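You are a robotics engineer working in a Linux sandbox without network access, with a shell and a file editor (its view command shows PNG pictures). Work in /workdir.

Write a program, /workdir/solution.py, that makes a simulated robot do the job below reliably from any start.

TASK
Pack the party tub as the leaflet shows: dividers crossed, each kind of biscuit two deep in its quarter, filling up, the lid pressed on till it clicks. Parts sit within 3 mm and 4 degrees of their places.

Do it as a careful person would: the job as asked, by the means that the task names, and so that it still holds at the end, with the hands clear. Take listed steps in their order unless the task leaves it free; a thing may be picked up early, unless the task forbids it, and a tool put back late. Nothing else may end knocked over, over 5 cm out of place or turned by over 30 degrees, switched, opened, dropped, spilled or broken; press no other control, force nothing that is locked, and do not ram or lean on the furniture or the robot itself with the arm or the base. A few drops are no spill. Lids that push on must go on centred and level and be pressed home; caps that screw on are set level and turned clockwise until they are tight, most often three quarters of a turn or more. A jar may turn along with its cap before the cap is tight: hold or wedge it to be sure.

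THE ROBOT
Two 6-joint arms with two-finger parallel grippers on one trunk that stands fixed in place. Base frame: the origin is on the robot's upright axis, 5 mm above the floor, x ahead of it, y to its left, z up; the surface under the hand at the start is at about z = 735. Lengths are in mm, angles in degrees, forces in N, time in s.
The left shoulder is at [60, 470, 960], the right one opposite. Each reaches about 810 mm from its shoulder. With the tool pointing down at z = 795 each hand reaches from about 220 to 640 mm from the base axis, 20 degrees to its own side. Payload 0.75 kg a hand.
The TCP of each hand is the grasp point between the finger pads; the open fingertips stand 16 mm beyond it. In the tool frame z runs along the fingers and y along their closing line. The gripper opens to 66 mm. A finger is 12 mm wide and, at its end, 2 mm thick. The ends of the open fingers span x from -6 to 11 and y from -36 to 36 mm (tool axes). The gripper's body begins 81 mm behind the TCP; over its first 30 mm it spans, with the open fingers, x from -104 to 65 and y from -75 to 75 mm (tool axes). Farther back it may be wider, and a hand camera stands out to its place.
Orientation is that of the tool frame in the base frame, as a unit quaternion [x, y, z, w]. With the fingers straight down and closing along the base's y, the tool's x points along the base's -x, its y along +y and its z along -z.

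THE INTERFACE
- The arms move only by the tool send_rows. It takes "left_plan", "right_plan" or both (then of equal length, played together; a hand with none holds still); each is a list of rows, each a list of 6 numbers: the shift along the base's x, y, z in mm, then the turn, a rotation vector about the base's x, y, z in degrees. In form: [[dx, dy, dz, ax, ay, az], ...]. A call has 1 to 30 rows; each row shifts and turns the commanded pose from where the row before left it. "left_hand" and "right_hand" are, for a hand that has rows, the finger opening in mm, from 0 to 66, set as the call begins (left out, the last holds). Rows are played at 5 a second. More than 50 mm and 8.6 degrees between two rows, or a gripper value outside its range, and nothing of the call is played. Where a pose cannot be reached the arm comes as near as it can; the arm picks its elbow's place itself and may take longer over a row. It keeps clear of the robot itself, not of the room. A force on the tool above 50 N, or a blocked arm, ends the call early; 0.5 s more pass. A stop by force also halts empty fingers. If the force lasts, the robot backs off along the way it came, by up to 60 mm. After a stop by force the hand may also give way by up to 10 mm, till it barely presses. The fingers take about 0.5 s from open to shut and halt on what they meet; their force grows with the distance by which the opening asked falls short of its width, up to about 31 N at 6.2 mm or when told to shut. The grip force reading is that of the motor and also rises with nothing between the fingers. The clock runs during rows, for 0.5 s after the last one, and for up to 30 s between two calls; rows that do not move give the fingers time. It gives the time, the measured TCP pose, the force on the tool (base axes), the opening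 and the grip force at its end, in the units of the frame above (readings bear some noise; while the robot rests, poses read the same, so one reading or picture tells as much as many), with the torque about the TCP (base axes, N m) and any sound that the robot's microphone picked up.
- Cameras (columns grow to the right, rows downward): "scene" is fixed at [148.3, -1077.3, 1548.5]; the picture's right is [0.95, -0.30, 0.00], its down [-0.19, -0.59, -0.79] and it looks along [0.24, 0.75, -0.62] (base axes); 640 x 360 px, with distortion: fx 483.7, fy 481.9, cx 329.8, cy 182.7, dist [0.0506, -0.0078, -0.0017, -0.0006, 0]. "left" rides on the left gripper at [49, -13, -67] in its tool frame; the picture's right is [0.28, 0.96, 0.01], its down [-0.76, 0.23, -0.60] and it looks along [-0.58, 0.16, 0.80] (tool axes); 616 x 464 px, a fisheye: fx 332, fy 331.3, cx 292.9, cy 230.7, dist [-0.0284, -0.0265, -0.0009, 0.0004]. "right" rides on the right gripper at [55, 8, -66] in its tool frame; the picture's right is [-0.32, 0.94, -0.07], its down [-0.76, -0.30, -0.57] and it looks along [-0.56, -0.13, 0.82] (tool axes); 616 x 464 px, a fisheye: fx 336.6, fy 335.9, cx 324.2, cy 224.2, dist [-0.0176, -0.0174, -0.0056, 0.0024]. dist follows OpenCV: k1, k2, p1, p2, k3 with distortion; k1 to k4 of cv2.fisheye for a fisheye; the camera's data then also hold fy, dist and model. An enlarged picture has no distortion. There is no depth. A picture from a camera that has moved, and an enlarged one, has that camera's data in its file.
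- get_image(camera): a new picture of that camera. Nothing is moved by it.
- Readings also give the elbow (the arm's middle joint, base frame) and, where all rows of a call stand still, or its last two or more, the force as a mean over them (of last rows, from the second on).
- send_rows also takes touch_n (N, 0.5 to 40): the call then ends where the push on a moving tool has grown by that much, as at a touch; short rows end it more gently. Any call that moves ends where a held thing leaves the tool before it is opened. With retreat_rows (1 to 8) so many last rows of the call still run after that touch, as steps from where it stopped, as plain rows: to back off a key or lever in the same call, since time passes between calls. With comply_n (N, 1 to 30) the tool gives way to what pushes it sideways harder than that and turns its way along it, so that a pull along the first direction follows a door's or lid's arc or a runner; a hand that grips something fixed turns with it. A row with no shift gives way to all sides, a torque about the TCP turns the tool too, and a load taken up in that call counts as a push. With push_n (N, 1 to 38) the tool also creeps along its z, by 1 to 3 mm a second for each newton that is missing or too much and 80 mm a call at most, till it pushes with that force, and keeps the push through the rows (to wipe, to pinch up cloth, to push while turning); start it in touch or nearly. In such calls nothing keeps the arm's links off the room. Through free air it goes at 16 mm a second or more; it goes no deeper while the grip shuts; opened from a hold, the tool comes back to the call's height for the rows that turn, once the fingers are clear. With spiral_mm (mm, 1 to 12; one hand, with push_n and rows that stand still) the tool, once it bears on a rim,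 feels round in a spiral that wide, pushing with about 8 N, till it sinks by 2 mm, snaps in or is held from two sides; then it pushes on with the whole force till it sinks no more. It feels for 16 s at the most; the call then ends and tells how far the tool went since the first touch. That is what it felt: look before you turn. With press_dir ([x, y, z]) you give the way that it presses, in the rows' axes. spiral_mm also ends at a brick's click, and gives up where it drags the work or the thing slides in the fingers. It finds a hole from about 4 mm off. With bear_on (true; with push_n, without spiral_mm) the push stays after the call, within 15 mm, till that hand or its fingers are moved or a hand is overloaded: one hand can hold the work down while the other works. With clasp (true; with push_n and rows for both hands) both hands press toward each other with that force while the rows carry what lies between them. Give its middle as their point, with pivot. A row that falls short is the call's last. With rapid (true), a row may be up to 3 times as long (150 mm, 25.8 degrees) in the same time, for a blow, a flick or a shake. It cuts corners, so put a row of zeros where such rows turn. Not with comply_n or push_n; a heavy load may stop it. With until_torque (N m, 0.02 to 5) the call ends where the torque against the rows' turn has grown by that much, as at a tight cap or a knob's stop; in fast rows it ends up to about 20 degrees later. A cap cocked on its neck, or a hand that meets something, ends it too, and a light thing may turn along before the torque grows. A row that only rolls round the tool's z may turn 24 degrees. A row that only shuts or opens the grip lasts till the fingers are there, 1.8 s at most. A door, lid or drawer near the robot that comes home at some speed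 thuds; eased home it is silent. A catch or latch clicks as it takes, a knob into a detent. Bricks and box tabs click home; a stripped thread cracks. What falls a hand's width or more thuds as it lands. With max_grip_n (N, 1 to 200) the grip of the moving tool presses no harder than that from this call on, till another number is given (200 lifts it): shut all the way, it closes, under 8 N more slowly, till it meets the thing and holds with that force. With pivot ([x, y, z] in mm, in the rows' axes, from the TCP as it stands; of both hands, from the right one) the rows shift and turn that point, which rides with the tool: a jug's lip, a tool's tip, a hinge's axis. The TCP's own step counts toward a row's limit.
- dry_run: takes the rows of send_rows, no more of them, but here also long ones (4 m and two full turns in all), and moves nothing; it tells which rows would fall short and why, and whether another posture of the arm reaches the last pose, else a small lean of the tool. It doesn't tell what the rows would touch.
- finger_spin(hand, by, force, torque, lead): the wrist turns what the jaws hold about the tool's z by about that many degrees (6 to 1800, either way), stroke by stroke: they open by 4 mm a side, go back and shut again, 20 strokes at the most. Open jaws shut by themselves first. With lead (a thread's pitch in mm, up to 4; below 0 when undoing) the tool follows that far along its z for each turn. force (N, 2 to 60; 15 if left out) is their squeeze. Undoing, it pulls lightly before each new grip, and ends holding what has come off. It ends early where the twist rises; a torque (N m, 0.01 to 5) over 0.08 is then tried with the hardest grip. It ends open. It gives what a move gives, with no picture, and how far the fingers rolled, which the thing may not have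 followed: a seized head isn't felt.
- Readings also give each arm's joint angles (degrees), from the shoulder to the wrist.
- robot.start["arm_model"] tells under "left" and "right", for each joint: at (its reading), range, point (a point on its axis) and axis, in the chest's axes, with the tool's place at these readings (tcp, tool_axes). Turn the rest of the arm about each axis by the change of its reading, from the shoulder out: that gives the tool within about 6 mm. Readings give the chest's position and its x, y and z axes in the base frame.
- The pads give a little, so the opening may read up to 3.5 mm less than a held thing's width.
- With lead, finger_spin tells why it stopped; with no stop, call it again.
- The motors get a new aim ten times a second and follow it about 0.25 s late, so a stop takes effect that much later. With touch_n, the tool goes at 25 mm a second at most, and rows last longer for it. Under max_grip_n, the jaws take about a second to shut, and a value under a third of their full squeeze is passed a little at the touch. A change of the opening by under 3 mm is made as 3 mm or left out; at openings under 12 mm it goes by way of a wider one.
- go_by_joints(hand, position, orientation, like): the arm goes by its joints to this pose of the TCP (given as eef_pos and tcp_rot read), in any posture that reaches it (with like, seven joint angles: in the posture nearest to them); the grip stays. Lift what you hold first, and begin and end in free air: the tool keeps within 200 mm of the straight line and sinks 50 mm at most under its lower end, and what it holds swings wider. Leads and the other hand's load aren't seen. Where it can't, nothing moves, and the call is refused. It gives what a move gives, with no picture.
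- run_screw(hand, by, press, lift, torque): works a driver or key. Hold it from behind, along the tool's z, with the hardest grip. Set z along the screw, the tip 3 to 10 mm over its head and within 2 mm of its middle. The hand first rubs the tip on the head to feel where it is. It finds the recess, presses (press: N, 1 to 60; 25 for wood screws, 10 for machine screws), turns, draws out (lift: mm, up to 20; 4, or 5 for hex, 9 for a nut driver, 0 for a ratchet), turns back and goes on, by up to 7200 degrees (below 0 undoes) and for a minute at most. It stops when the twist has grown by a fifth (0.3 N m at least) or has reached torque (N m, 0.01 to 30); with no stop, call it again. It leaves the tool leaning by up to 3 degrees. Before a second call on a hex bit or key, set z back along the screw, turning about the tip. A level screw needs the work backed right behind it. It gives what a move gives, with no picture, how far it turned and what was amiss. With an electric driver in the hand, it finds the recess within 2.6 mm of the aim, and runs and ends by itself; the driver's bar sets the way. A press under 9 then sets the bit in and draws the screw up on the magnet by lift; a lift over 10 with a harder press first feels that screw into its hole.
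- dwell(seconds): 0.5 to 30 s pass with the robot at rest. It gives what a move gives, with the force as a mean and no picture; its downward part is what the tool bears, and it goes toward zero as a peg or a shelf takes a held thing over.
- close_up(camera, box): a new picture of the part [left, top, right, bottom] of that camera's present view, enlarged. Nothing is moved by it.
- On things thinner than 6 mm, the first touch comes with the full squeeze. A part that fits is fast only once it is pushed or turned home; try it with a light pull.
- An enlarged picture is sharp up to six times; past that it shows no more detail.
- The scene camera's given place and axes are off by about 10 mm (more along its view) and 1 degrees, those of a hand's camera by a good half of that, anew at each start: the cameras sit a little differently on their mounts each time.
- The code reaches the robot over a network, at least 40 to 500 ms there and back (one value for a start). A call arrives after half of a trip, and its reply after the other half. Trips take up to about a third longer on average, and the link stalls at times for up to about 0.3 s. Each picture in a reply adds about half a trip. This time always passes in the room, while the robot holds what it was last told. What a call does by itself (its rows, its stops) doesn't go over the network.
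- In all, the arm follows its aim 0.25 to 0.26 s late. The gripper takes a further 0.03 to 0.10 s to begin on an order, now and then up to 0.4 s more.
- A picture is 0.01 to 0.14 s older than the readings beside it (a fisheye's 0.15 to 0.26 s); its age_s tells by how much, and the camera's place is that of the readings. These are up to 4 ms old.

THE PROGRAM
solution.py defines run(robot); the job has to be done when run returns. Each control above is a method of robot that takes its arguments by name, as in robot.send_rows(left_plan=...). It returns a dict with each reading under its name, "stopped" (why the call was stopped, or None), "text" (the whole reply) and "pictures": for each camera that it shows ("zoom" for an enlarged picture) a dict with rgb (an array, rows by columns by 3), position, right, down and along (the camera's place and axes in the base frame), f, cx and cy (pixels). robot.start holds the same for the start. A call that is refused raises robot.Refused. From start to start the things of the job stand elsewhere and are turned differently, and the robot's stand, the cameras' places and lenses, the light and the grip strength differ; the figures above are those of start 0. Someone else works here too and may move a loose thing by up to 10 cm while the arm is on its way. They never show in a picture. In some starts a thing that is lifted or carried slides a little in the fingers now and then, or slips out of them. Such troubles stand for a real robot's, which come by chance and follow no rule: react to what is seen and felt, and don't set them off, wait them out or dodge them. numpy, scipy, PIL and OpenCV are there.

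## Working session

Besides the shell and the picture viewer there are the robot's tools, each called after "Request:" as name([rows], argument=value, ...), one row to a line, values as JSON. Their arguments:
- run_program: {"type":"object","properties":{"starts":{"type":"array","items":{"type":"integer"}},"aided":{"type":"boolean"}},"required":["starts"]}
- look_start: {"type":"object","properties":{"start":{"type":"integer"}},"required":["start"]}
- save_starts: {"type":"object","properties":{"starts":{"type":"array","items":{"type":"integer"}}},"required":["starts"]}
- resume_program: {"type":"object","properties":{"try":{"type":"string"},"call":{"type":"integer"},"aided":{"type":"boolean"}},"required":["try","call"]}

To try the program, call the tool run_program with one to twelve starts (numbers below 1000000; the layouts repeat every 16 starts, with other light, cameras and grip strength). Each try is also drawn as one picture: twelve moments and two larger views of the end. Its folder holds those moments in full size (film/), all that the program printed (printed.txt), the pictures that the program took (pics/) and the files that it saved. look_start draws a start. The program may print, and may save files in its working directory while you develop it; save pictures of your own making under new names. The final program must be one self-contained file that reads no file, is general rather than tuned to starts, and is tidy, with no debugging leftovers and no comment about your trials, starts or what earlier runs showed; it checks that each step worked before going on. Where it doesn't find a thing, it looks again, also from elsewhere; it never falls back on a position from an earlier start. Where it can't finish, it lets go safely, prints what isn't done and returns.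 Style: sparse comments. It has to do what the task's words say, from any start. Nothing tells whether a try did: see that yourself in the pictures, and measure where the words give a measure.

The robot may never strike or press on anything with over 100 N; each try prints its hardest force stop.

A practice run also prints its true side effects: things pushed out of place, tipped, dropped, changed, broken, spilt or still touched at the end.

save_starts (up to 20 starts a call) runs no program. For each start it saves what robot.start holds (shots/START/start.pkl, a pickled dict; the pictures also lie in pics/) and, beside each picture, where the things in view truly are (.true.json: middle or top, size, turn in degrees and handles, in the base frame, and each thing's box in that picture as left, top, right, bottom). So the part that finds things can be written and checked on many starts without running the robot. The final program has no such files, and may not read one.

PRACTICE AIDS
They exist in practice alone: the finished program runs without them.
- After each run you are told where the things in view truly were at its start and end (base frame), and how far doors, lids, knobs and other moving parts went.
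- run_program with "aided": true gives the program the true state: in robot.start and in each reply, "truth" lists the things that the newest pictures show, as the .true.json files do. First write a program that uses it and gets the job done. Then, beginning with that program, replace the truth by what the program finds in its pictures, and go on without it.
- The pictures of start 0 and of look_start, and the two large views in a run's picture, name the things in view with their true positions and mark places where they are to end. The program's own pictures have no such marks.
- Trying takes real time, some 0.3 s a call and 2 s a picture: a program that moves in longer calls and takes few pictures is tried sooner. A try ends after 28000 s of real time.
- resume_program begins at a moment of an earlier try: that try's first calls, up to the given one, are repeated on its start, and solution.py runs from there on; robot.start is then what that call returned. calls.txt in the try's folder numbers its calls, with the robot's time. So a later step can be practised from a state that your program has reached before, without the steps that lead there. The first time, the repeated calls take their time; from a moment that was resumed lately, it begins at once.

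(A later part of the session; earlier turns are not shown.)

```bash
cd /workdir && sed -n 520,912p src/h_job.py
```

```text
        if eyes.in_tub(self.place(name)):
            eyes.track_tub(view, self.fitted)
        if not eyes.track(view, name) and plain:
            self.fumble(name, f"the {name} has moved")
        arm.go(grasp(11 if plain else 26), within=1.3, step=6, opening=opening)
        arm.go(grasp(0), within=1.4, upright=0.8, step=4)
        width = k * (2 * BISCUIT_RADIUS if by_rim else BISCUIT_HEIGHT)
        if by_rim:
            arm.pinch(width)
            self.note_hold(arm, name, (width - 8, width + 1.5), spread(1.5, 1, 2, 1), BISCUIT_MIDDLE)
        else:
            arm.grip(0, SOFT_GRIP)
            self.note_hold(arm, name, (5, 19), spread(2, 2, 2, 2), BISCUIT_MIDDLE, UP)
        across = self.world.pose(name, arm.side)[1, :3]
        eyes.things[name] = biscuit(kind_of(name), squash=max(1 - (arm.span + PAD_GIVE) / width, 0) * np.outer(across, across))
        eyes.loose.remove(name)
        self.rise(arm)

    def set_down(self, giver):
        """Sets the held biscuit down, as nearly filling up as can be, where its packer gets a good hold of it."""
        world, eyes, name = self.world, self.eyes, giver.held
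        taker = self.packers(self.order.index(kind_of(name)))[0][0]
        others = np.array([self.place(other) for other in eyes.loose] + [self.place("lid")])
        spots = []
        for cost, spot in self.spots:
            spot = self.on_table(*spot)
            gap = min(norm((others - spot)[:, :2]).min() - 2 * BISCUIT_RADIUS * world.scale,
                      abs(apply(inverse(world.pose("tub")), spot)[:2]).max() - (TUB_HALF + 30) * world.scale)
            if gap > 4:
                stretch = [max(norm((spot - SHOULDERS[arm.side])[:2]) - 560, 0) for arm in (giver, taker)]
                spots.append((cost + max(16 - gap, 0) + stretch[0] / 4 + stretch[1] / 2 + max(280 - spot[0], 0) / 3
                              + norm(spot - SHOULDERS[taker.side]) / 30, spot))
        spots.sort(key=lambda pair: pair[0])

        def rest(spot, heading, lean, roll, height):
            R, held = pointing(heading, lean, roll), world.pose(name, giver.side)
            depth = BISCUIT_HEIGHT / 2 * abs(R[2] @ held[:3, 2]) + BISCUIT_RADIUS * norm(R[:2] @ held[:3, 2])
            return frame(R, spot + (depth * world.scale + height) * UP - R @ apply(held, BISCUIT_MIDDLE * world.scale))

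        def surcharge(*plan):
            return giver.barrier(rest(*plan, 0), rest(*plan, 40)) or self.squeeze(rest(*plan, 1), giver.opening + 10, name)

        leans = []
        for lean, roll in itertools.product(range(-48, 52, 3), (0, -20, 20, -36, 36)):
            tilt = angle_between(pointing(0, lean, roll)[2], world.pose(name, giver.side)[:3, 2])
            # up to about 100 degrees it stands on its rim, beyond that it falls on its face
            leans.append((min(tilt ** 2 / 12, 1.5 * tilt) + lean ** 2 / 100 + abs(roll) / 2 if tilt < 99 else 500 - tilt, lean, roll))
        plan = cheapest([(cost + more + abs(turn) / 45, spot, giver.bearing(spot) + turn, lean, roll)
                         for cost, spot in spots[:8] + spots[8::len(spots) // 24 + 1]
                         for more, lean, roll in sorted(leans)[:16] for turn in range(-150, 181, 30)],
                        surcharge, "a clear spot on the table")
        self.travel(giver, rest(*plan, 25), within=2.5)
        eyes.track_held(eyes.look(giver.side), giver)
        giver.go(rest(*plan, 8), within=2, upright=1, step=8)
        giver.go(rest(*plan, 1.5), step=3)
        tilt, giver.held = tilt_of(world.pose(name)), None
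        world.link(name, "table", frame(p=plan[0] - self.on_table(0, 0)), spread(4, 2, 1, 1))
        eyes.things[name] = biscuit(kind_of(name))
        eyes.loose.add(name)
        if tilt > 25 or self.fumbles:
            self.note_loss(name)
        giver.grip(giver.opening + 10)
        giver.go(giver.pose @ frame(p=-24 * UP), step=8)
        self.rise(giver)

    def fetch_biscuit(self, quarter):
        """Takes a biscuit for a quarter, if possible with an arm that can also seat it."""
        eyes, kind, packers = self.eyes, self.order[quarter], self.packers(quarter)
        packer, least = packers[0]
        name = min(eyes.of_kind(kind), key=lambda name: (tilt_of(self.world.pose(name)) < 15,
                                                         norm(self.place(name) - SHOULDERS[packer.side])))
        needs = {arm: self.least_pitch(arm, self.place(name)) for arm in self.arms.values()}
        direct = [(arm, pitch) for arm, pitch in packers if max(needs[arm] - 6, pitch) <= least + 3]
        helpers = [(arm, 3) for arm in needs if arm is packer or needs[packer] > 24]
        arm, pitch = min(direct or helpers, key=lambda pair: needs[pair[0]] + pair[1])
        taker, *hold = self.biscuit_hold([(arm, pitch), (self.other(arm), 3)], name, self.view_biscuit(arm, name))
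        if taker is not arm:
            self.view_biscuit(taker, name)
        self.take_biscuit(name, taker, *hold)

    def deliver_biscuit(self, arm):
        """Seats the held biscuit in its quarter, or sets it down if this hold or this arm won't do."""
        world, name = self.world, arm.held
        quarter = self.order.index(kind_of(name))
        layer = len(self.stacks[quarter])
        plan = self.quarter_plan(arm, quarter, world.pose(name, arm.side)[:3, 2])
        if not plan or plan[0] > self.packers(quarter)[0][1] + 9 or layer > min(map(len, self.stacks)):
            return self.set_down(arm)
        opening = 2 * BISCUIT_RADIUS * world.scale + 3.3 + 2 * layer

        def seat(height, roll=0):
            R = pointing(yaw_of(world.pose("tub")) + plan[1], plan[0], roll)
            middle = BISCUIT_MIDDLE * world.scale
            return frame(R, self.biscuit_seat(quarter) + height * UP + middle - R @ apply(world.pose(name, arm.side), middle))

        def surcharge(height, roll):
            return arm.barrier(seat(height, roll)) + 20 * (self.room(seat(height, roll), opening) < 0.5)

        self.hover(arm, lambda: seat(58 - 12 * layer))
        # touching down would drag what lies below; the fingers get deeper if they lean away from the wall
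        least = 3.5 + 0.25 * tilt_of(seat(0) @ world.pose(name, arm.side))
        low, roll = cheapest([(height + abs(roll) / 3, height, roll) for roll in range(-5, 6)
                              for height in np.arange(least + abs(roll) / 6, 11, 0.5)], surcharge, "the tub's floor")
        arm.go(seat(low + 13, roll), seat(low + 7, roll), within=1.5, step=10)
        self.watch(arm)
        arm.go(seat(low, roll), within=0.9, lever=20, upright=0.35, step=3)
        self.stack(name, quarter)
        self.let_go(arm, opening)

    def check_quarter(self, quarter):
        """Measures the top biscuit of a quarter, and strikes it off the stack if it is out of place."""
        stack, arms = self.stacks[quarter], [arm for arm, _ in self.packers(quarter)]
        if stack:
            name, arm = stack[-1], self.last_used if self.last_used in arms else arms[0]
            self.world.fade(name, 1.0, spread(3.5, 0, 0, 0))
            if name not in self.look_into_tub(arm, QUARTERS[quarter] * 0.7):
                return self.note_loss(name)
            if norm((self.place(name) - self.biscuit_seat(quarter))[:2]) > LAYER_TOLERANCES[len(stack) - 1]:
                return self.eyes.loose.add(stack.pop())
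        self.unchecked.remove(quarter)

    # ------------------------------------------------------------ stray biscuits

    def known(self, kind):
        held = [arm.held for arm in self.arms.values() if arm.held and kind_of(arm.held) == kind]
        return self.eyes.of_kind(kind) + self.stacks[self.order.index(kind)] + held

    def missing(self):
        return [kind for kind in KINDS if len(self.known(kind)) < 2]

    def find_stray(self, kind):
        """Finds a lost biscuit, however it lies: near where it was lost, or else anywhere on the table."""
        eyes, where, tried = self.eyes, self.last_seen, []
        seats = sorted((self.place("tub", [*quarter, 15]) for quarter in QUARTERS), key=lambda seat: norm(seat - where))
        hideouts = [where] * (not eyes.in_tub(where)) + seats * eyes.in_tub(where, 60)
        arm = self.nearest_arm(where)
        self.aim(arm, where, 260, pitch=-15)
        for view, _ in itertools.chain([(eyes.look(arm.side), None)], self.tour()):
            eyes.track(view, "tub")
            if self.fumbles < 2:
                eyes.notice_biscuits(view)
            centre, radius = (self.world.pose(view.camera)[:3, 3], 200) if tried else (where, 130)
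            blobs = [point for point in eyes.blobs(view, kind, self.known(kind), centre, radius)
                     if all(norm(point - decoy) > 22 for colour, decoy in self.decoys if colour == kind)]
            for point in blobs[:2] + hideouts:
                if kind in self.missing() and all(norm(point - other) > 25 for other in tried):
                    tried.append(point)
                    self.inspect(kind, point)
            if kind not in self.missing():
                return
        raise Failed(f"a {kind} biscuit was not found")

    def inspect(self, kind, point):
        """Looks at a point from three sides, and enters the biscuits of this kind that lie there."""
        world, eyes, arm, shots = self.world, self.eyes, self.nearest_arm(point), []
        if self.least_pitch(arm, point + [30, 0, 0]) > 36:
            return
        slants = ring(0.5, -1, 3)
        if eyes.in_tub(point, 10):
            # through the clear walls, as the dividers would be in the way
            slants = np.array([[0, 0, -1], [-0.55, 0, -1], [0, -0.55, -1]]) * np.sign(apply(inverse(world.pose("tub")), point))
            world.fade("tub", 1.0, spread(2, 0, 0, 1))
        for slant in slants:
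            self.peek(arm, point, world.pose("tub")[:3, :3] @ unit(slant))
            view = eyes.look(arm.side)
            if eyes.in_tub(point, 60):
                eyes.track_tub(view, self.fitted)
            shots.append((view, world.pose("tub", view.camera)))
        poses = [world.pose("tub") @ T for T in eyes.fit_strays(shots, kind, point)]
        core = ring(16, BISCUIT_HEIGHT / 2, 12) * world.scale
        for name in self.known(kind):
            if any(eyes.biscuit_gap(name, apply(T, core)) < (25 if len(poses) > 1 else -2) for T in poses):
                self.note_loss(name)
        for T in poses[:2 - len(self.known(kind))]:
            name, parent = eyes.new_name(kind), "tub" if eyes.in_tub(T[:3, 3]) else "table"
            world.link(name, parent, inverse(world.pose(parent)) @ T, spread(1.0 if parent == "tub" else 6, 1.0, 2, 2))
            eyes.things[name] = biscuit(kind, "any" if parent == "tub" else "colour")
            eyes.loose.add(name)

    def drag(self, name, shift):
        """Slides a biscuit along under the shut fingertips, which bear on it lightly."""
        eyes, normal, fingers = self.eyes, self.world.pose(name)[:3, 2], finger_points(0)
        uphill = BISCUIT_RADIUS * self.world.scale * unit(UP - normal[2] * normal) * (abs(normal[2]) < 0.6)
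        origin, top = self.place(name), self.place(name, BISCUIT_MIDDLE) + uphill

        def touch(heading, lean, ahead):
            poses = (tips_at(pointing(heading, lean), top + ahead * unit(shift) + z * UP) for z in np.arange(18, -12, -0.25))
            return next((T for T in poses if eyes.biscuit_gap(name, apply(T, fingers)) < 0), None)

        def surcharge(arm, heading, lean, ahead):
            rough = tips_at(pointing(heading, lean), top)
            T = None if arm.barrier(shifted(rough, 45 * UP), shifted(rough, shift)) else touch(heading, lean, ahead)
            return np.inf if T is None else self.squeeze(T, 0, name) + self.squeeze(shifted(T, shift), 0, name)

        arm, *plan = cheapest([(abs(lean) + abs(turn) / 30 + ahead + 5 * (arm is not self.last_used),
                                arm, arm.bearing(top) + turn, lean, ahead) for arm in self.arms.values()
                               for lean in range(-20, 26, 5) for turn in range(-90, 91, 30) for ahead in (0, 4, 8)],
                              surcharge, f"the top of the {name}")
        T = touch(*plan)
        self.travel(arm, shifted(T, 45 * UP), opening=0)
        eyes.track_tub(eyes.look(arm.side), self.contents() + [name])
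        T = shifted(T, self.place(name) - origin)
        arm.go(shifted(T, 7 * UP), within=1.2, upright=1, step=8)
        arm.go(shifted(T, -2.5 * UP), step=1.5, in_touch=True)
        T = shifted(T, np.r_[(arm.tips - apply(T, FINGERTIP))[:2], -2.5])
        # the play in the joints makes the tips fall short, so the camera tells how far is left
        goal = self.world.pose(name, "tub")[:3, 3] + shift @ self.world.pose("tub")[:3, :3]
        for _ in range(4):
            T = shifted(T, shift * [1, 1, 0] - 0.25 * UP)
            arm.go(T, step=2, in_touch=True)
            self.world.fade(arm.side, 1.0, spread(2, 1, 0.6, 0.2))
            self.world.fade(name, 1.0, spread(norm(shift), 0, 0, 0))
            view = eyes.look(arm.side)
            seen = eyes.track_tub(view, self.fitted) and eyes.track(view, name)
            shift = apply(self.world.pose("tub"), goal) - self.place(name)
            if not seen or norm(shift[:2]) < 0.9 or self.room(shifted(T, shift), 0, name) < 0:
                break
        self.rise(arm)

    def sort_out(self, name):
        """Takes one step with a biscuit that lies wrongly in the tub: slides it home, takes it out or frees it."""
        world, middle = self.world, self.place(name, BISCUIT_MIDDLE)
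        quarter = min(range(4), key=lambda quarter: norm((self.biscuit_seat(quarter) - middle)[:2]))
        shift = (self.biscuit_seat(quarter) - middle) * [1, 1, 0]
        self.unchecked.add(quarter)
        if (self.order[quarter] == kind_of(name) and not self.stacks[quarter] and tilt_of(world.pose(name)) < 8
                and self.place(name)[2] < self.biscuit_seat(quarter)[2] + 5):
            if norm(shift) > LAYER_TOLERANCES[0]:
                self.drag(name, shift)
            return self.stack(name, quarter)
        try:
            hold = self.biscuit_hold(self.packers(quarter), name)
        except Failed:
            self.drag(name, shift if abs(world.pose(name)[2, 2]) > 0.98 else 9 * unit(shift))
            return self.note_loss(name)
        self.take_biscuit(name, *hold)

    def strays(self):
        """The biscuits that lie wrongly in the tub, from the top down."""
        return sorted((name for name in self.eyes.loose if self.eyes.in_tub(self.place(name, BISCUIT_MIDDLE))),
                      key=lambda name: -self.place(name, BISCUIT_MIDDLE)[2])

    def pack_biscuits(self):
        for _ in self.packing_steps:
            arm, quarter = self.holder(), min(range(4), key=lambda quarter: len(self.stacks[quarter]))
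            if arm and self.strays():
                self.set_down(arm)
            elif self.missing() and not arm:
                self.find_stray(self.missing()[0])
            elif self.strays():
                self.sort_out(self.strays()[0])
            elif self.unchecked:
                self.check_quarter(min(self.unchecked))
            elif arm:
                self.deliver_biscuit(arm)
            elif len(self.stacks[quarter]) < 2:
                self.fetch_biscuit(quarter)
            else:
                return
        raise Failed("the biscuits do not stay in their places")

    # ------------------------------------------------------------ the lid

    def lid_seat(self, turn, height=0.0):
        return self.world.pose("tub") @ frame(rot_z(turn), (LID_SEAT * self.world.scale + height) * UP)

    def take_lid(self):
        world, arm = self.world, self.right
        self.locate(arm, "lid")
        options = []
        for heading, pitch, turn in itertools.product(range(0, 360, 15), range(0, 31, 5), range(0, 360, 90)):
            hold = tips_at(pointing(heading, pitch), (16 * world.scale + pitch / 10) * UP)
            options.append((pitch + abs(wrap(heading, 90)) / 10, hold, turn))
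        hold, self.flip = cheapest(
            options, lambda T, turn: self.effort(arm, world.pose("lid") @ T, self.lid_seat(turn) @ T), "the lid")

        def grasp(height):
            return world.pose("lid") @ shifted(hold, height * UP)

        self.travel(arm, grasp(40), within=2, opening=46)
        if not self.eyes.track(self.eyes.look(arm.side), "lid"):
            raise Failed("the lid has moved")
        arm.go(grasp(22), within=2)
        arm.go(grasp(0), within=1.3, step=6)
        arm.grip(0, FULL_GRIP)
        self.note_hold(arm, "lid", (17, 33), [1, 0.5, 1.3, 0.5, 0.6, 1])
        for stack in self.stacks:
            self.eyes.things[stack[-1]] = biscuit(kind_of(stack[-1]), "any")
        self.lift(arm, np.array([1.0, 0, 0]))
        return arm

    def set_lid(self):
        world = self.world
        arm = self.holder() or self.take_lid()

        def seat(height):
            return shifted(self.lid_seat(self.flip, height), -LID_DRIFT) @ inverse(world.pose("lid", arm.side))

        self.hover(arm, lambda: seat(60), lever=80)
        self.hover(arm, lambda: seat(20), lever=80)
        arm.clicked = False
        arm.go(seat(11), within=1.1, lever=80, upright=0.3, step=3)
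        arm.go(seat(2.5), step=2)
        world.link("lid", "tub", inverse(world.pose("tub")) @ self.lid_seat(self.flip, 2), spread(3, 3, 2, 2))
        self.eyes.things["lid"] = FALLEN_LID
        self.let_go(arm, arm.opening + 18)

    def lid_is_square(self):
        """Measures the lid against the parts seen through it. Tells whether it lies centred and level."""
        arm, eyes = self.right, self.eyes
        self.aim(arm, self.place("lid", 20 * UP), 165, pitch=-10)
        self.world.fade("tub", 1.0, spread(3, 0, 0, 1))
        self.world.fade("lid", 1.0, spread(2, 2, 1, 1))
        view = eyes.look(arm.side)
        seen = eyes.track(view, "lid", start=self.world.pose("lid"))
        view.hidden += eyes.patch(view, "lid")
        seen = seen and eyes.track_tub(view, self.contents(), False)
        error = difference(self.world.pose("lid"), self.lid_seat(self.flip))
        return seen and norm(error[:3]) < 3.6 and abs(error[3:]).max() < 1.5

    def press_lid(self):
        arm = self.right
        knob = self.place("lid", (0, 0, KNOB_TOP))
        R = pointing(arm.bearing(knob), self.least_pitch(arm, knob))
        self.travel(arm, tips_at(R, knob + 25 * UP), opening=0)
        arm.go(tips_at(R, knob + 10 * UP), within=1.5)
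        arm.go(tips_at(R, knob), step=2)
        for force in (8, 14, 20, 25, 30, 34, 38, 41):
            arm.press(force)
            if arm.clicked:
                break
        arm.press(0)
        arm.go(shifted(arm.pose, 10 * UP), shifted(arm.pose, 80 * UP), step=10)

    def close_tub(self):
        if not (self.right.clicked and self.world.links["lid"][0] == "tub"):
            self.set_lid()
        for _ in range(2):
            if not self.lid_is_square() and not self.right.clicked:
                raise Failed("the lid lies askew on the tub")
            self.press_lid()
            if self.right.clicked:
                return
        raise Failed("the lid did not click")

    # ------------------------------------------------------------ the whole

    def recover(self):
        """Gets the hands clear after a step has failed, and notes what can no longer be trusted."""
        arm = self.holder()
        if arm and not arm.feels(arm.span / 2):
            self.note_loss(arm.held)
            arm.held = None
            if self.eyes.in_tub(arm.tips, 60):
                self.unchecked = set(range(4))
        elif arm:
            self.fumbles += 1
            if self.fumbles > 1:
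                self.put_down(arm)
        elif "tub" in self.eyes.things and self.strays() and not self.missing():
            self.note_loss(self.strays()[0])
        for arm in self.arms.values():
            self.rise(arm)

    def withdraw(self):
        if self.holder():
            self.put_down(self.holder())
        for arm in self.arms.values():
            self.park(arm)


def run(robot):
    job = Job(robot)

    def attempt(label, step, tries):
        for count in range(tries):
            try:
                if count:
                    job.recover()
                step()
                return True
            except (Failed, robot.Refused) as problem:
                print(f"{label}: {problem}")
        return False

    steps = [("look the table over", job.survey, 2), ("find clear spots", job.find_clear_spots, 2),
             ("read the leaflet", job.read_leaflet, 2), ("cross the dividers", job.cross_dividers, 8),
             ("pack the biscuits", job.pack_biscuits, 12), ("press the lid on", job.close_tub, 8)]
    while steps and attempt(*steps[0]):
        del steps[0]
    attempt("clear the hands", job.withdraw, 3)
    if steps:
        print("Not done:", "; ".join(label for label, _, _ in steps))
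```

```bash
cd /workdir && cat src/g_eyes.py
```

```text
# ---------------------------------------------------------------- finding and following things

class Thing:
    """How a part looks, the convex bodies that hide what is behind it, what it stands on,
    and its play there and in a grip."""

    def __init__(self, shape, pattern, bodies, level, play=(0.5, 0.4), slide=(2.5, 0.5, 2.5, 1, 4, 2)):
        self.shape, self.pattern, self.bodies, self.level = shape, pattern, bodies, level
        self.play, self.slide = spread(25, *play, 10), np.array(slide)


def biscuit(kind=None, channel="colour", play=(4, 3), squash=0.0):
    girth = GIRTHS.get(kind, 1.0)
    shape = partial(biscuit_shape, stretch=np.diag([girth, girth, 1]) - squash, channel=channel)
    return Thing(shape, BISCUIT_PATTERN, [np.r_[ring(22, 0, 16), ring(22, BISCUIT_HEIGHT, 16)]], TRAY_FLOOR, play)


def divider(slot, channel):
    bodies = [box((x, x + 38), (-1.5, 1.5), (0, DIVIDER_HEIGHT)) for x in range(-76, 76, 38)]
    return Thing(partial(divider_shape, slot=slot, channel=channel), DIVIDER_PATTERN, bodies, BOARD_TOP,
                 slide=(0.7, 0, 2.5, 0, 5, 0))


def kind_of(name):
    return name.split()[0]


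GIRTHS = dict(zip(KINDS, (0.99, 1.003, 1.014, 0.993)))
SLOTS = {"lower divider": 1, "upper divider": -1}
TUB = Thing(tub_shape, TUB_PATTERN, [], 0.0, (0.1, 0.1))
LID_BODIES = [KNOB] + [box((x, x + 54), (LID_PANE_HALF, LID_HALF), (3, 10)) @ R.T for R in SIDES for x in (-81, -27, 27)]
LID = Thing(lid_shape, LID_PATTERN, LID_BODIES, BOARD_TOP)
FALLEN_LID = Thing(lid_shape, LID_PATTERN, LID_BODIES, 22.0, (18, 12))


class Eyes:
    """Takes pictures and feeds what they show to the filter."""

    def __init__(self, robot, world, arms):
        self.robot, self.world, self.arms = robot, world, arms
        self.things = {}
        self.loose = set()
        self.serial = itertools.count(1)
        self.lenses = {camera: View(picture, camera) for camera, picture in robot.start["pictures"].items()}

    def track_fingers(self, view, side, share=0.7):
        """Finds how a camera truly stands to a hand from the outline of the fingers."""
        def shape(eye):
            return finger_shape(eye, self.arms[side].opening)

        T = self.world.pose(side, view.camera)
        pieces = apply(T, shape(inverse(T)[:3, 3])[0][1])
        inward = 3 * edge_normals(view.project(pieces))
        shifts = np.array(list(itertools.product(range(-20, 21), range(-20, 21), range(-21, 22, 3))), float)
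        pixels = view.project(pieces[:, 0] + shifts[:, None])
        light = np.minimum(view.channels["light"], 1.2)
        score = np.nansum(sample(light, pixels - inward) - sample(light, pixels + inward), 1)
        return self.believe(view, side, self.world.fit(view, side, shape, shifted(T, shifts[score.argmax()]), 2.5), share, 8)

    def take(self, camera, points=None):
        """A new picture, enlarged round these points of the base frame where that helps."""
        lens, picture = self.lenses[camera], None
        if points is not None:
            pixels = lens.project(apply(inverse(self.world.pose(lens.camera)), points))
            low, high = np.clip(pixels.min(0), 0, lens.size), np.clip(pixels.max(0), 0, lens.size)
            if 20 < (high - low).min() and (high - low).max() < 430:
                box = [int(v) for v in np.r_[low, high]]
                picture = self.robot.close_up(camera=camera, box=box)["pictures"]["zoom"]
        if picture is None:
            picture = self.robot.get_image(camera=camera)["pictures"][camera]
        return View(picture, camera)

    def look(self, camera, points=None):
        """A new picture with the robot masked."""
        return self.mask(self.take(camera, points))

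    def mask(self, view):
        for side, arm in self.arms.items():
            T = self.world.pose(side, view.camera)
            for finger in (-1, 1):
                taper = np.concatenate([finger_corners(arm.opening, finger, length) for length in (15, 30, 45, 60)])
                for part in (taper, knuckle_corners(arm.opening, finger)):
                    view.hidden += view.patch(apply(T, part), 3)
        black = ((view.channels["light"] < 0.5) & (view.channels["colour"] < 0.45)).astype(np.float32)
        view.hidden += cv2.dilate(cv2.erode(black, np.ones((7, 7), np.uint8)), np.ones((11, 11), np.uint8))
        return view

    def candidates(self, view, thing, centre, radius, count):
        world = self.world
        base = world.pose("table")[2, 3] + thing.level * world.scale
        return thing.pattern.search(view, world.pose(view.camera), base, world.scale, centre, radius, count)

    def stand(self, name, thing, T):
        """Enters a thing as standing upright at about this place."""
        local = inverse(self.world.pose("table")) @ T
        anchor = frame(rot_z(yaw_of(local)), [*local[:2, 3], thing.level * self.world.scale])
        self.things[name] = thing
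        self.world.link(name, "table", anchor, thing.play)

    def placed(self, view, fit):
        """The pose of a fit in the base frame."""
        return self.world.pose(view.camera) @ frame(fit.pose[:3, :3], fit.pose[:3, 3] * self.world.scale)

    def trial(self, view, thing, T, reach=7.0):
        """Fits a thing near this pose without any change to what is known."""
        self.stand("trial", thing, T)
        return self.world.fit(view, "trial", thing.shape, reach=reach)

    def adopt(self, view, name, thing, T, share=0.6, count=22, reach=7.0):
        """Enters a thing afresh if the picture shows it near this pose."""
        fit = self.trial(view, thing, T, reach)
        good = fit.share >= share and fit.count >= count and fit.surprise < 5
        if good:
            self.stand(name, thing, T)
            self.world.accept(view, name, fit)
        return good

    def refit(self, view, name, start=None, reach=None):
        """Fits a known thing, beginning where it is thought to be or at this pose in the base frame."""
        if start is not None:
            start = inverse(self.world.pose(view.camera)) @ start
            start[:3, 3] /= self.world.scale
        return self.world.fit(view, name, self.things[name].shape, start, reach)

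    def best_fit(self, view, name, starts, reach=2.5):
        return max((self.refit(view, name, T, reach) for T in starts), key=lambda fit: fit.support - fit.surprise)

    def believe(self, view, name, fit, share, count):
        good = fit.share >= share and fit.count >= count and fit.surprise < 5
        if good:
            self.world.accept(view, name, fit)
        return good

    def track(self, view, name, share=0.6, count=16, start=None):
        """Refines a thing that is about where it is thought to be."""
        return self.believe(view, name, self.refit(view, name, start, None if start is None else 6.0), share, count)

    def track_held(self, view, arm):
        """Refines what a hand holds, and masks it."""
        world, name, grip = self.world, arm.held, arm.side + " grip"
        world.fade(grip, 1.0, 0.05 * self.things[name].slide)
        firm, cov = self.refit(view, name), world.cov.copy()
        world.fade(grip, 1.0, self.things[name].slide)
        slid = self.slid_fit(view, name, grip)
        seen = slid.support - slid.surprise > firm.support + 2.5 and self.believe(view, name, slid, 0.6, 14)
        if not seen:
            world.cov = cov
            seen = self.believe(view, name, firm, 0.5, 10) or self.track_swung(view, name, grip)
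        view.hidden += self.patch(view, name)
        return seen

    def slid_fit(self, view, name, grip):
        """The best fit of a held thing that may have slid or swung between the fingers."""
        world = self.world
        starts = [world.pose(grip) @ frame(rot_y(swing), drop * UP) @ world.pose(name, grip)
                  for swing in (0, -5, 5, -11, 11) for drop in (0, 4)]
        T = self.placed(view, self.best_fit(view, name, starts))
        return self.best_fit(view, name, [shifted(T, shift * world.pose(grip)[:3, 0]) for shift in range(-4, 5, 2)], 1.3)

    def track_from_side(self, camera, arm):
        """Measures a held divider against the fingers. The holder's own camera sees it only edge on."""
        world, name, grip = self.world, arm.held, arm.side + " grip"
        world.fade(camera, 1.0, spread(3, 3, 0.2, 0.2))
        view = self.take(camera, apply(world.pose(name), box((-90, 90), (-20, 20), (-20, 70)) * world.scale))
        if self.track_fingers(view, arm.side, 0.5):
            cov = world.cov.copy()
            world.fade(grip, 1.0, [2.5, 0, 2.5, 0, 5, 0])
            if not self.believe(view, name, self.slid_fit(self.mask(view), name, grip), 0.65, 24):
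                world.cov = cov

    def track_swung(self, view, name, grip):
        """Looks for a held thing that has been knocked far round between the fingers."""
        world = self.world
        (side, anchor), mean, cov = world.links[grip], world.mean.copy(), world.cov.copy()

        def swung(angle):
            world.link(grip, side, anchor @ frame(rot_y(angle)), self.things[name].slide)
            return self.refit(view, name, reach=6.0)

        if self.believe(view, name, swung(max(range(-60, 61, 6), key=lambda angle: swung(angle).support)), 0.7, 20):
            return True
        world.links[grip], world.mean, world.cov = (side, anchor), mean, cov
        return False

    def patch(self, view, name):
        """A mask of what a thing covers in a picture."""
        T = self.world.pose(name, view.camera)
        return sum(view.patch(apply(T, body * self.world.scale), 2) for body in self.things[name].bodies)

    def track_tub(self, view, contents, rim=True):
        """Refines the tub's pose from its own outline and those of its contents, as one body."""
        world = self.world
        parts = [(self.things[name].shape, world.expect(name, "tub")[0]) for name in ["tub"] * rim + contents]

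        def shape(eye):
            return [(channel, apply(T, pieces), np.hypot(roughness, 0.2)) for part, T in parts
                    for channel, pieces, roughness in part(apply(inverse(T), eye))]

        fit = max((world.fit(view, "tub", shape, reach=reach) for reach in (2.0, 4.5, 9.0)), key=lambda fit: fit.support)
        return self.believe(view, "tub", fit, 0.5, 14)

    def find(self, view, name):
        """Tracks the tub or the lid, and searches round its place if it is not there."""
        if self.track(view, name, share=0.68):
            return True
        thing, last = self.things[name], self.world.pose(name)
        for _, T in self.candidates(view, thing, last[:3, 3], 130, 3):
            T = frame(rot_z(yaw_of(last) + wrap(yaw_of(T) - yaw_of(last), 90)), T[:3, 3])
            if self.track(view, name, 0.65, 22, T) or any(
                    self.adopt(view, name, thing, T, 0.7, 30, reach) for reach in (7.0, 18.0)):
                return True
        return False

    def within(self, name, point, margin=0.0):
        """Whether a point lies over or under the tub or the lid."""
        return bool(name in self.things and abs(apply(inverse(self.world.pose(name)), point)[:2]).max()
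                    < TUB_HALF * self.world.scale + margin)

    def in_tub(self, point, margin=0.0):
        return self.within("tub", point, margin)

    def new_name(self, kind):
        return f"{kind} biscuit {next(self.serial)}"

    def of_kind(self, kind):
        return sorted(name for name in self.loose if kind_of(name) == kind)

    def notice_biscuits(self, view, play=(4, 3)):
        """Brings the list of biscuits outside the tub up to date. Returns those that the picture shows."""
        camera, seen = self.world.pose(view.camera), []
        for score, T in self.candidates(view, biscuit(), camera[:3, 3], 420, 24):
            if score < 0.6 or self.in_tub(T[:3, 3]):
                continue
            # each biscuit entered corrects the camera's place
            fit = self.trial(view, biscuit(play=play), self.world.pose(view.camera) @ inverse(camera) @ T)
            kind, T = biscuit_kind(view, fit.pose), frame(p=self.placed(view, fit)[:3, 3])
            if kind is None or fit.share < 0.65 or fit.count < 24:
                continue
            distances = {name: norm(self.world.pose(name)[:2, 3] - T[:2, 3]) for name in self.of_kind(kind)}
            name = min(distances, key=distances.get, default=None)
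            if name is None or distances[name] > 36:
                name = self.new_name(kind)
            if name not in seen and (name in self.loose and self.track(view, name, start=T)
                                     or self.adopt(view, name, biscuit(kind, play=play), T)):
                self.loose.add(name)
                seen.append(name)
        for name in self.loose - set(seen):
            colour = visible(view, view.channels["colour"], self.world.pose(name, view.camera), ring(14, 8, 12))
            if (colour < 0.3).mean() > 0.9 and not self.in_tub(self.world.pose(name)[:3, 3]):
                self.loose.remove(name)
        return seen

    def blobs(self, view, kind, known, centre, radius):
        """Places with the colour of this kind of biscuit, other than the known ones, the likeliest first."""
        steps = np.arange(-radius, radius, 3.0)
        grid = np.dstack(np.meshgrid(centre[0] + steps, centre[1] + steps, self.world.pose("table")[2, 3] + 15))
        image = kind_mask(view.rgb, kind)
        for name in known:
            image = np.minimum(image, 1 - self.patch(view, name))
        solid = np.nan_to_num(visible(view, image, inverse(self.world.pose(view.camera)), grid))
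        score = ndimage.gaussian_filter(solid, 4) - 1.5 * ndimage.gaussian_filter(solid, 12)
        peaks = (score == ndimage.maximum_filter(score, 15)) & (score > 0.1)
        return list(grid[peaks][np.argsort(-score[peaks])])

    def fit_strays(self, shots, kind, centre):
        """The poses in the tub's frame of the biscuits of a kind that lie anyhow near a point.
        Each shot is a picture and the tub's pose as seen from its camera."""
        k = self.world.scale
        inside, centre = self.in_tub(centre), apply(inverse(self.world.pose("tub")), centre) / k
        disc = np.mgrid[-70:70:2.0, -70:70:2.0].reshape(2, -1).T
        places = np.mgrid[-51:52:3, -51:52:3, 6:55:3].reshape(3, -1).T + centre * [1, 1, 0]
        rays, backing = [], 0
        for view, T in shots:
            eye, dough = inverse(T)[:3, 3] / k, kind_mask(view.rgb, kind)
            # another kind may cover this one
            votes = dough - (1 - dough) * (1 - 0.7 * np.max([kind_mask(view.rgb, other) for other in KINDS], 0))
            points = centre + disc[norm(disc) < 70] @ upright_on(unit(centre - eye))[:, :2].T
            rays.append(np.c_[points, unit(points - eye), np.nan_to_num(visible(view, votes, T, points * k))])
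            backing += np.nan_to_num(visible(view, ndimage.grey_closing(dough, 41), T, places * k), nan=0.5)
        points, directions, votes = np.split(np.concatenate(rays), (3, 6), 1)
        depths = -points[:, :2] / directions[:, :2]
        met = points[:, None] + depths[..., None] * directions[:, None]
        depths[(abs(met[..., :2]).max(2) > DIVIDER_HALF) | (met[..., 2] > TUB_FLOOR + DIVIDER_HEIGHT)] = np.inf
        lines = Sightlines(points, directions, votes[:, 0], TUB_FLOOR if inside else -2)
        guesses = lines.explain(places[backing > backing.max() - 1.2], (depths.min(1), np.zeros(len(points), bool)),
                                0.3 if inside else 0.55)
        return [frame(upright_on(guess[3:]), k * (guess[:3] - BISCUIT_HEIGHT / 2 * guess[3:])) for guess in guesses]

    def biscuit_gap(self, name, points):
        """How far the nearest of these points is outside a biscuit."""
        k = self.world.scale
        local = apply(inverse(self.world.pose(name)), points) - k * BISCUIT_MIDDLE
        return np.maximum(norm(local[:, :2]) - k * BISCUIT_RADIUS, abs(local[:, 2]) - k * BISCUIT_HEIGHT / 2).min()

    def divider_lines(self, view, centre, radius):
        """Poses of what may be upright dividers, unsure along their length."""
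        world, lines = self.world, []
        base = world.pose("table")[2, 3] + BOARD_TOP * world.scale
        for pattern, least, most in ((DIVIDER_PATTERN, 0.55, 2), (RIDGE_PATTERN, 0.65, 4)):
            for score, T in pattern.search(view, world.pose(view.camera), base, world.scale, centre, radius, 14):
                if (score > least and len(lines) < most
                        and not any(self.within(name, T[:3, 3], 2) for name in ("tub", "lid"))
                        and all(abs(apply(inverse(other), T[:3, 3])[1]) > 12 for other in lines)):
                    lines.append(T)
        return lines

    def identify_divider(self, view, centre, name):
        """Enters the divider if the picture shows its slot. Tells whether it does."""
        options = []
        for T in self.divider_lines(view, centre, 110):
            fit = self.trial(view, divider(0, "pale"), T, 5.0)
            scores = slot_scores(view, fit.pose)
            score, shift = scores[SLOTS[name]]
            if fit.share > 0.45 and score > max(1.2, scores[-SLOTS[name]][0]):
                options.append((score, self.placed(view, fit) @ frame(p=(shift * self.world.scale, 0, 0))))
        return any(self.adopt(view, name, divider(SLOTS[name], "pale"), T, 0.55, 20, 2.5)
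                   for _, T in sorted(options, key=lambda option: -option[0]))

    def clutter(self, view, points):
        """How much edge or colour the picture shows at points of the base frame, from 0 to 1; NaN if unseen."""
        light = np.log(view.channels["light"])
        edges = cv2.morphologyEx(cv2.blur(light, (3, 3)), cv2.MORPH_GRADIENT, np.ones((3, 3), np.uint8))
        image = np.clip(np.maximum(edges / 0.2 - 0.25, view.channels["colour"] / 0.3 - 1), 0, 1)
        return visible(view, image, inverse(self.world.pose(view.camera)), points)

    def crowding(self, view, middle, headings):
        """For each heading of the hand: how much is in the fingers' way beside a biscuit.
        A long dark line counts most, as a finger outside the tray's rim would take the tray along."""
        radius = BISCUIT_RADIUS * self.world.scale
        ridges = ndimage.grey_dilation(ndimage.black_tophat(np.log(view.channels["light"]), 7), 3)
        ridges[ndimage.grey_dilation(view.channels["colour"], 7) > 0.5] = np.nan
        turns, distances = np.arange(0, 360, 4)[:, None], radius + np.arange(-2, 18)
        lines = around([[[[across, along, 0] for along in range(-60, 61, 4)] for across in distances]], len(turns))
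        votes = np.tanh(visible(view, ridges, inverse(self.world.pose(view.camera)), middle + lines) / 0.25)
        rims = np.maximum(*(np.nansum(part, 2) / (np.isfinite(part).sum(2) + 2) for part in (votes[..., :20], votes[..., -20:])))
        pads = around([[x, radius + y, 0] for x in (-8, -4, 0, 4, 8) for y in (4, 6, 8, 10, 13)], 2)
        for heading in headings:
            angles = np.radians(turns - heading)
            reach = (radius + 7.5) * abs(np.sin(angles)) + 5 * abs(np.cos(angles))
            yield (ramp(rims, 0.45, 0.7) * np.clip((reach + 2 - distances) / 8, 0, 1.5)).max() + np.nan_to_num(
                self.clutter(view, middle + pads @ rot_z(heading).T), nan=0.3).mean()

    def read_leaflet(self, side):
        """The kinds in the order of the quarters, if this camera sees them drawn behind the tub."""
        tub = self.world.pose("tub")
        camera = inverse(self.world.pose(side + " camera"))
        up, across = np.mgrid[420:30:-1, 450:-450:-1]
        plane = apply(tub, np.dstack([300 + 0.57 * up, across, 0.82 * up]))

        def read(view, points):
            return drawn_order(np.nan_to_num(visible(view, view.rgb, camera, points), nan=0.5))

        score, _, (row, column) = read(self.look(side), plane)
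        if score < 0.04:
            return None
        panel = plane[max(row - 55, 0):row + 55, max(column - 55, 0):column + 55]
        score, order, _ = read(self.take(side, panel[::10, ::10].reshape(-1, 3)), panel)
        return order if score > 0.15 else None
```

```bash
cd /workdir && cat src/f_arm.py
```

```text
# ---------------------------------------------------------------- moving an arm

REACH = 580.0
PLATFORM_FRONT, PLATFORM_HALF, PLATFORM_TOP = 175.0, 605.0, 835.0
TREMOR = np.array([0.08, 0.12, 0.16, 0.16, 0.15, 0.16])
COMPLIANCE = np.array([0, 0.011, 0.0073, 0, 0, 0])
FINGERTIP = np.array([3.4, 0.0, 16.0])
SOFT_GRIP, FULL_GRIP = 4, 200
GRIP_STEP = 3.0


def pointing(heading, pitch=0.0, roll=0.0):
    """The tool pointing down with its camera looking along the heading, the fingers pitched that way."""
    return rot_z(heading) @ rot_y(180 - pitch) @ rot([roll, 0, 0])


def tips_at(R, point):
    return frame(R, point - R @ FINGERTIP)


class Arm:
    """Friction makes each joint trail its command by some slack, so the command leads by as much."""

    def __init__(self, robot, world, side):
        self.robot, self.world, self.side = robot, world, side
        self.reply = robot.start
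        self.clicked = False
        self.held, self.span = None, 0.0
        self.command = self.joints - self.sag(self.joints)
        self.friction = np.array([0.13, 1.22, 0.37, 0.12, 0.25, 0.16])
        # for each joint, the covariance of its command and its friction
        self.cov = np.array([np.diag([0.1, (0.2 * f) ** 2]) for f in self.friction])

    @property
    def joints(self):
        return self.world.joints[self.side]

    @property
    def pose(self):
        return self.world.pose(self.side)

    @property
    def tips(self):
        return apply(self.pose, FINGERTIP)

    @property
    def opening(self):
        return self.reply[self.side + "_opening"]

    def bearing(self, point):
        x, y = (point - SHOULDERS[self.side])[:2]
        return np.degrees(np.arctan2(y, x))

    def reaches(self, T):
        q = self.world.joints_for(self.side, T)
        T = forward(self.side, q)
        wrist, body = wrist_of(self.side, T), apply(T, [0, 0, -95])
        front, half = (177, 350) if body[2] > 940 else (222, PLATFORM_HALF + 35)
        clear = body[0] > front + max(50 * abs(T[0, 1]), -36 * T[0, 0]) or abs(body[1]) > half
        return (clear and 130 < norm(wrist[:2]) and norm(wrist) < REACH
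                and abs(q[3]) < 80 and 6 < q[4] < 120 and abs(q[5]) < 165)

    def barrier(self, *poses):
        """An endless cost unless the arm reaches all these poses."""
        return 0 if all(self.reaches(T) for T in poses) else np.inf

    def load(self, q):
        return norm(wrist_of(self.side, forward(self.side, q))[:2]) / 500

    def slack(self, q):
        return self.friction * [1, 0.3 + 0.7 * self.load(q), 1, 1, 1, 1]

    def sag(self, q):
        return np.array([0, 1.42 * self.load(q), max(1.1 * np.sin(np.radians(q[1] + q[2])) - 0.58, 0), 0, 0, 0])

    def send(self, rows, opening=None, **options):
        options[self.side + "_plan"] = np.round(rows, 4).tolist()
        if opening is not None:
            options[self.side + "_hand"] = float(np.clip(opening, 0, 66))
        self.reply = self.robot.send_rows(**options)
        self.clicked |= any(word in str(self.reply.get("heard")) for word in ("snap", "click"))
        for side in SHOULDERS:
            self.world.moved(side, read_joints(self.reply, side))
        return self.reply

    def follow(self, path, in_touch=False, **options):
        """Plays joint waypoints. Returns why the move was stopped, if it was."""
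        q, run, commands = self.joints, np.zeros(6), [self.command]
        for target in path:
            step = target - q
            step *= (step * run > 0) | (abs(step) > 0.6 * TREMOR)
            run = np.where(run * step < 0, step, run + step)
            q = q + step
            commands.append(target - self.sag(target) + np.sign(run) * self.slack(target))
        rows = []
        for a, b in zip(commands, commands[1:]):
            row = difference(forward(self.side, b), forward(self.side, a))
            parts = int(max(norm(row[:3]) / 48, norm(row[3:]) / 8.3)) + 1
            rows += [row / parts] * parts
        rows += [np.zeros(6)] * 2
        for part in np.array_split(rows, np.ceil(len(rows) / 30)):
            if self.send(part, **options)["stopped"]:
                self.forget_command()
                return self.reply["stopped"]
        self.cov[:, 0, 0] += TREMOR ** 2 * (0.06 + norm(commands[-1] - self.command) / 100)
        self.cov[:, 0, 0] += "out of reach" in self.reply["text"]
        self.command = commands[-1]
        if not in_touch:
            self.learn(np.sign(run) * ((run + self.joints - q) * np.sign(run) > TREMOR))
        return None

    def learn(self, dragged):
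        slack = self.slack(self.joints)
        lead = self.command - self.joints + self.sag(self.joints)
        for j in range(6):
            way = dragged[j] or np.sign(lead[j]) * (abs(lead[j]) > slack[j])
            if way:
                effect = np.array([-1.0, way * slack[j] / self.friction[j]])
                gain = self.cov[j] @ effect / (effect @ self.cov[j] @ effect + TREMOR[j] ** 2)
                change = gain * (lead[j] - way * slack[j])
                self.command[j] += change[0]
                self.friction[j] = max(self.friction[j] + change[1], 0.02)
                self.cov[j] -= np.outer(gain, effect @ self.cov[j])

    def forget_command(self):
        self.command = self.joints - self.sag(self.joints)
        self.cov[:, 0, 0] = 4.0

    def glide(self, *poses, step=30.0, **options):
        """Moves along straight lines through these poses."""
        path = [self.joints]
        for T in poses:
            start, goal = path[-1], self.world.joints_for(self.side, T)
            A, B = forward(self.side, start), forward(self.side, goal)
            turn = max(norm(difference(B, A)[3:]), abs(goal[5] - start[5]) / 1.5)
            count = int(max(norm(B[:3, 3] - A[:3, 3]) / step, turn / 7.5)) + 1
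            for t in np.arange(1, count + 1) / count:
                q = backward(self.side, frame(unit(((1 - t) * A + t * B)[:3, :3].T).T, ((1 - t) * A + t * B)[:3, 3]))
                path.append(np.r_[q[:5], (1 - t) * start[5] + t * goal[5]])
        return self.follow(path[1:], **options)

    def miss(self, T, lever=40.0, upright=0.5):
        """How far the tool is from a pose, in mm, counting turns at the end of a lever."""
        error = difference(T, self.pose)
        return norm(np.r_[error[:2], upright * error[2], lever * np.radians(error[3:])])

    def go(self, *poses, within=None, lever=40.0, upright=0.5, **options):
        """Glides through the poses and, if asked, corrects until it is near enough to the last one."""
        stopped = self.glide(*poses, **options)
        for attempt in range(10):
            if stopped:
                raise Failed(f"the {self.side} arm was stopped: {stopped}")
            if self.held and not self.feels(self.span / 2):
                raise Failed(f"the {self.held} has left the fingers")
            if within is None or self.miss(poses[-1], lever, upright) < within + 0.04 * attempt ** 2:
                return
            if self.reply.get(self.side + "_mean force", self.reply[self.side + "_force"])[2] > 10:
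                break
            stopped = self.glide(poses[-1])
        raise Failed(f"the {self.side} arm did not get to its place")

    def grip(self, opening, force=None):
        options = {} if force is None else {"max_grip_n": force}
        self.send(np.zeros((4, 6)), opening, **options)

    def grip_forces(self):
        """The present reading and then fresh ones, as they are noisy."""
        for i in range(7):
            yield (self.send(np.zeros((1, 6))) if i else self.reply)[self.side + "_grip_force"]

    def feels(self, least_width):
        return self.opening > least_width and any(force > 0.35 for force in self.grip_forces())

    def pinch(self, width):
        """Closes on a soft thing by position, a millimetre deeper each time, until it is felt.
        Shutting on it would dent it, as a low limit on the force is passed at the touch."""
        start, left_out = width + 2.1, 0
        for _ in range(24):
            before = self.opening
            steps = (before - start) / GRIP_STEP
            if steps < -0.5 or abs(steps - round(steps)) > 0.23:
                self.grip(start + GRIP_STEP * np.ceil(steps + 1), FULL_GRIP)
                continue
            # asked for less than its least step, the gripper makes that step, or none, and bears down no further
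            self.grip(before - (0.68 + 0.05 * left_out) * GRIP_STEP, FULL_GRIP)
            if next(self.grip_forces()) > 0.25 and np.mean(list(self.grip_forces())) > 0.5:
                return
            left_out = (left_out + 1) * (before - self.opening < 1)
            start -= steps < 0.5 and not left_out

    def press(self, force):
        """Bears straight down from where the tool is, loading only the joints that carry the force."""
        q = self.joints
        drop = np.array([forward(self.side, q)[2, 3] - forward(self.side, q + 0.01 * e)[2, 3] for e in np.eye(6)])
        strain = force * drop / 0.01 * COMPLIANCE
        goal = q - self.sag(q) + strain + np.clip(strain, 0, self.slack(q)) * [0, 1, 0, 0, 0, 0]
        row = difference(forward(self.side, goal), forward(self.side, self.command))
        self.command = goal
        if self.send([row / 6] * 6 + [np.zeros(6)] * 4)["stopped"]:
            self.forget_command()
```

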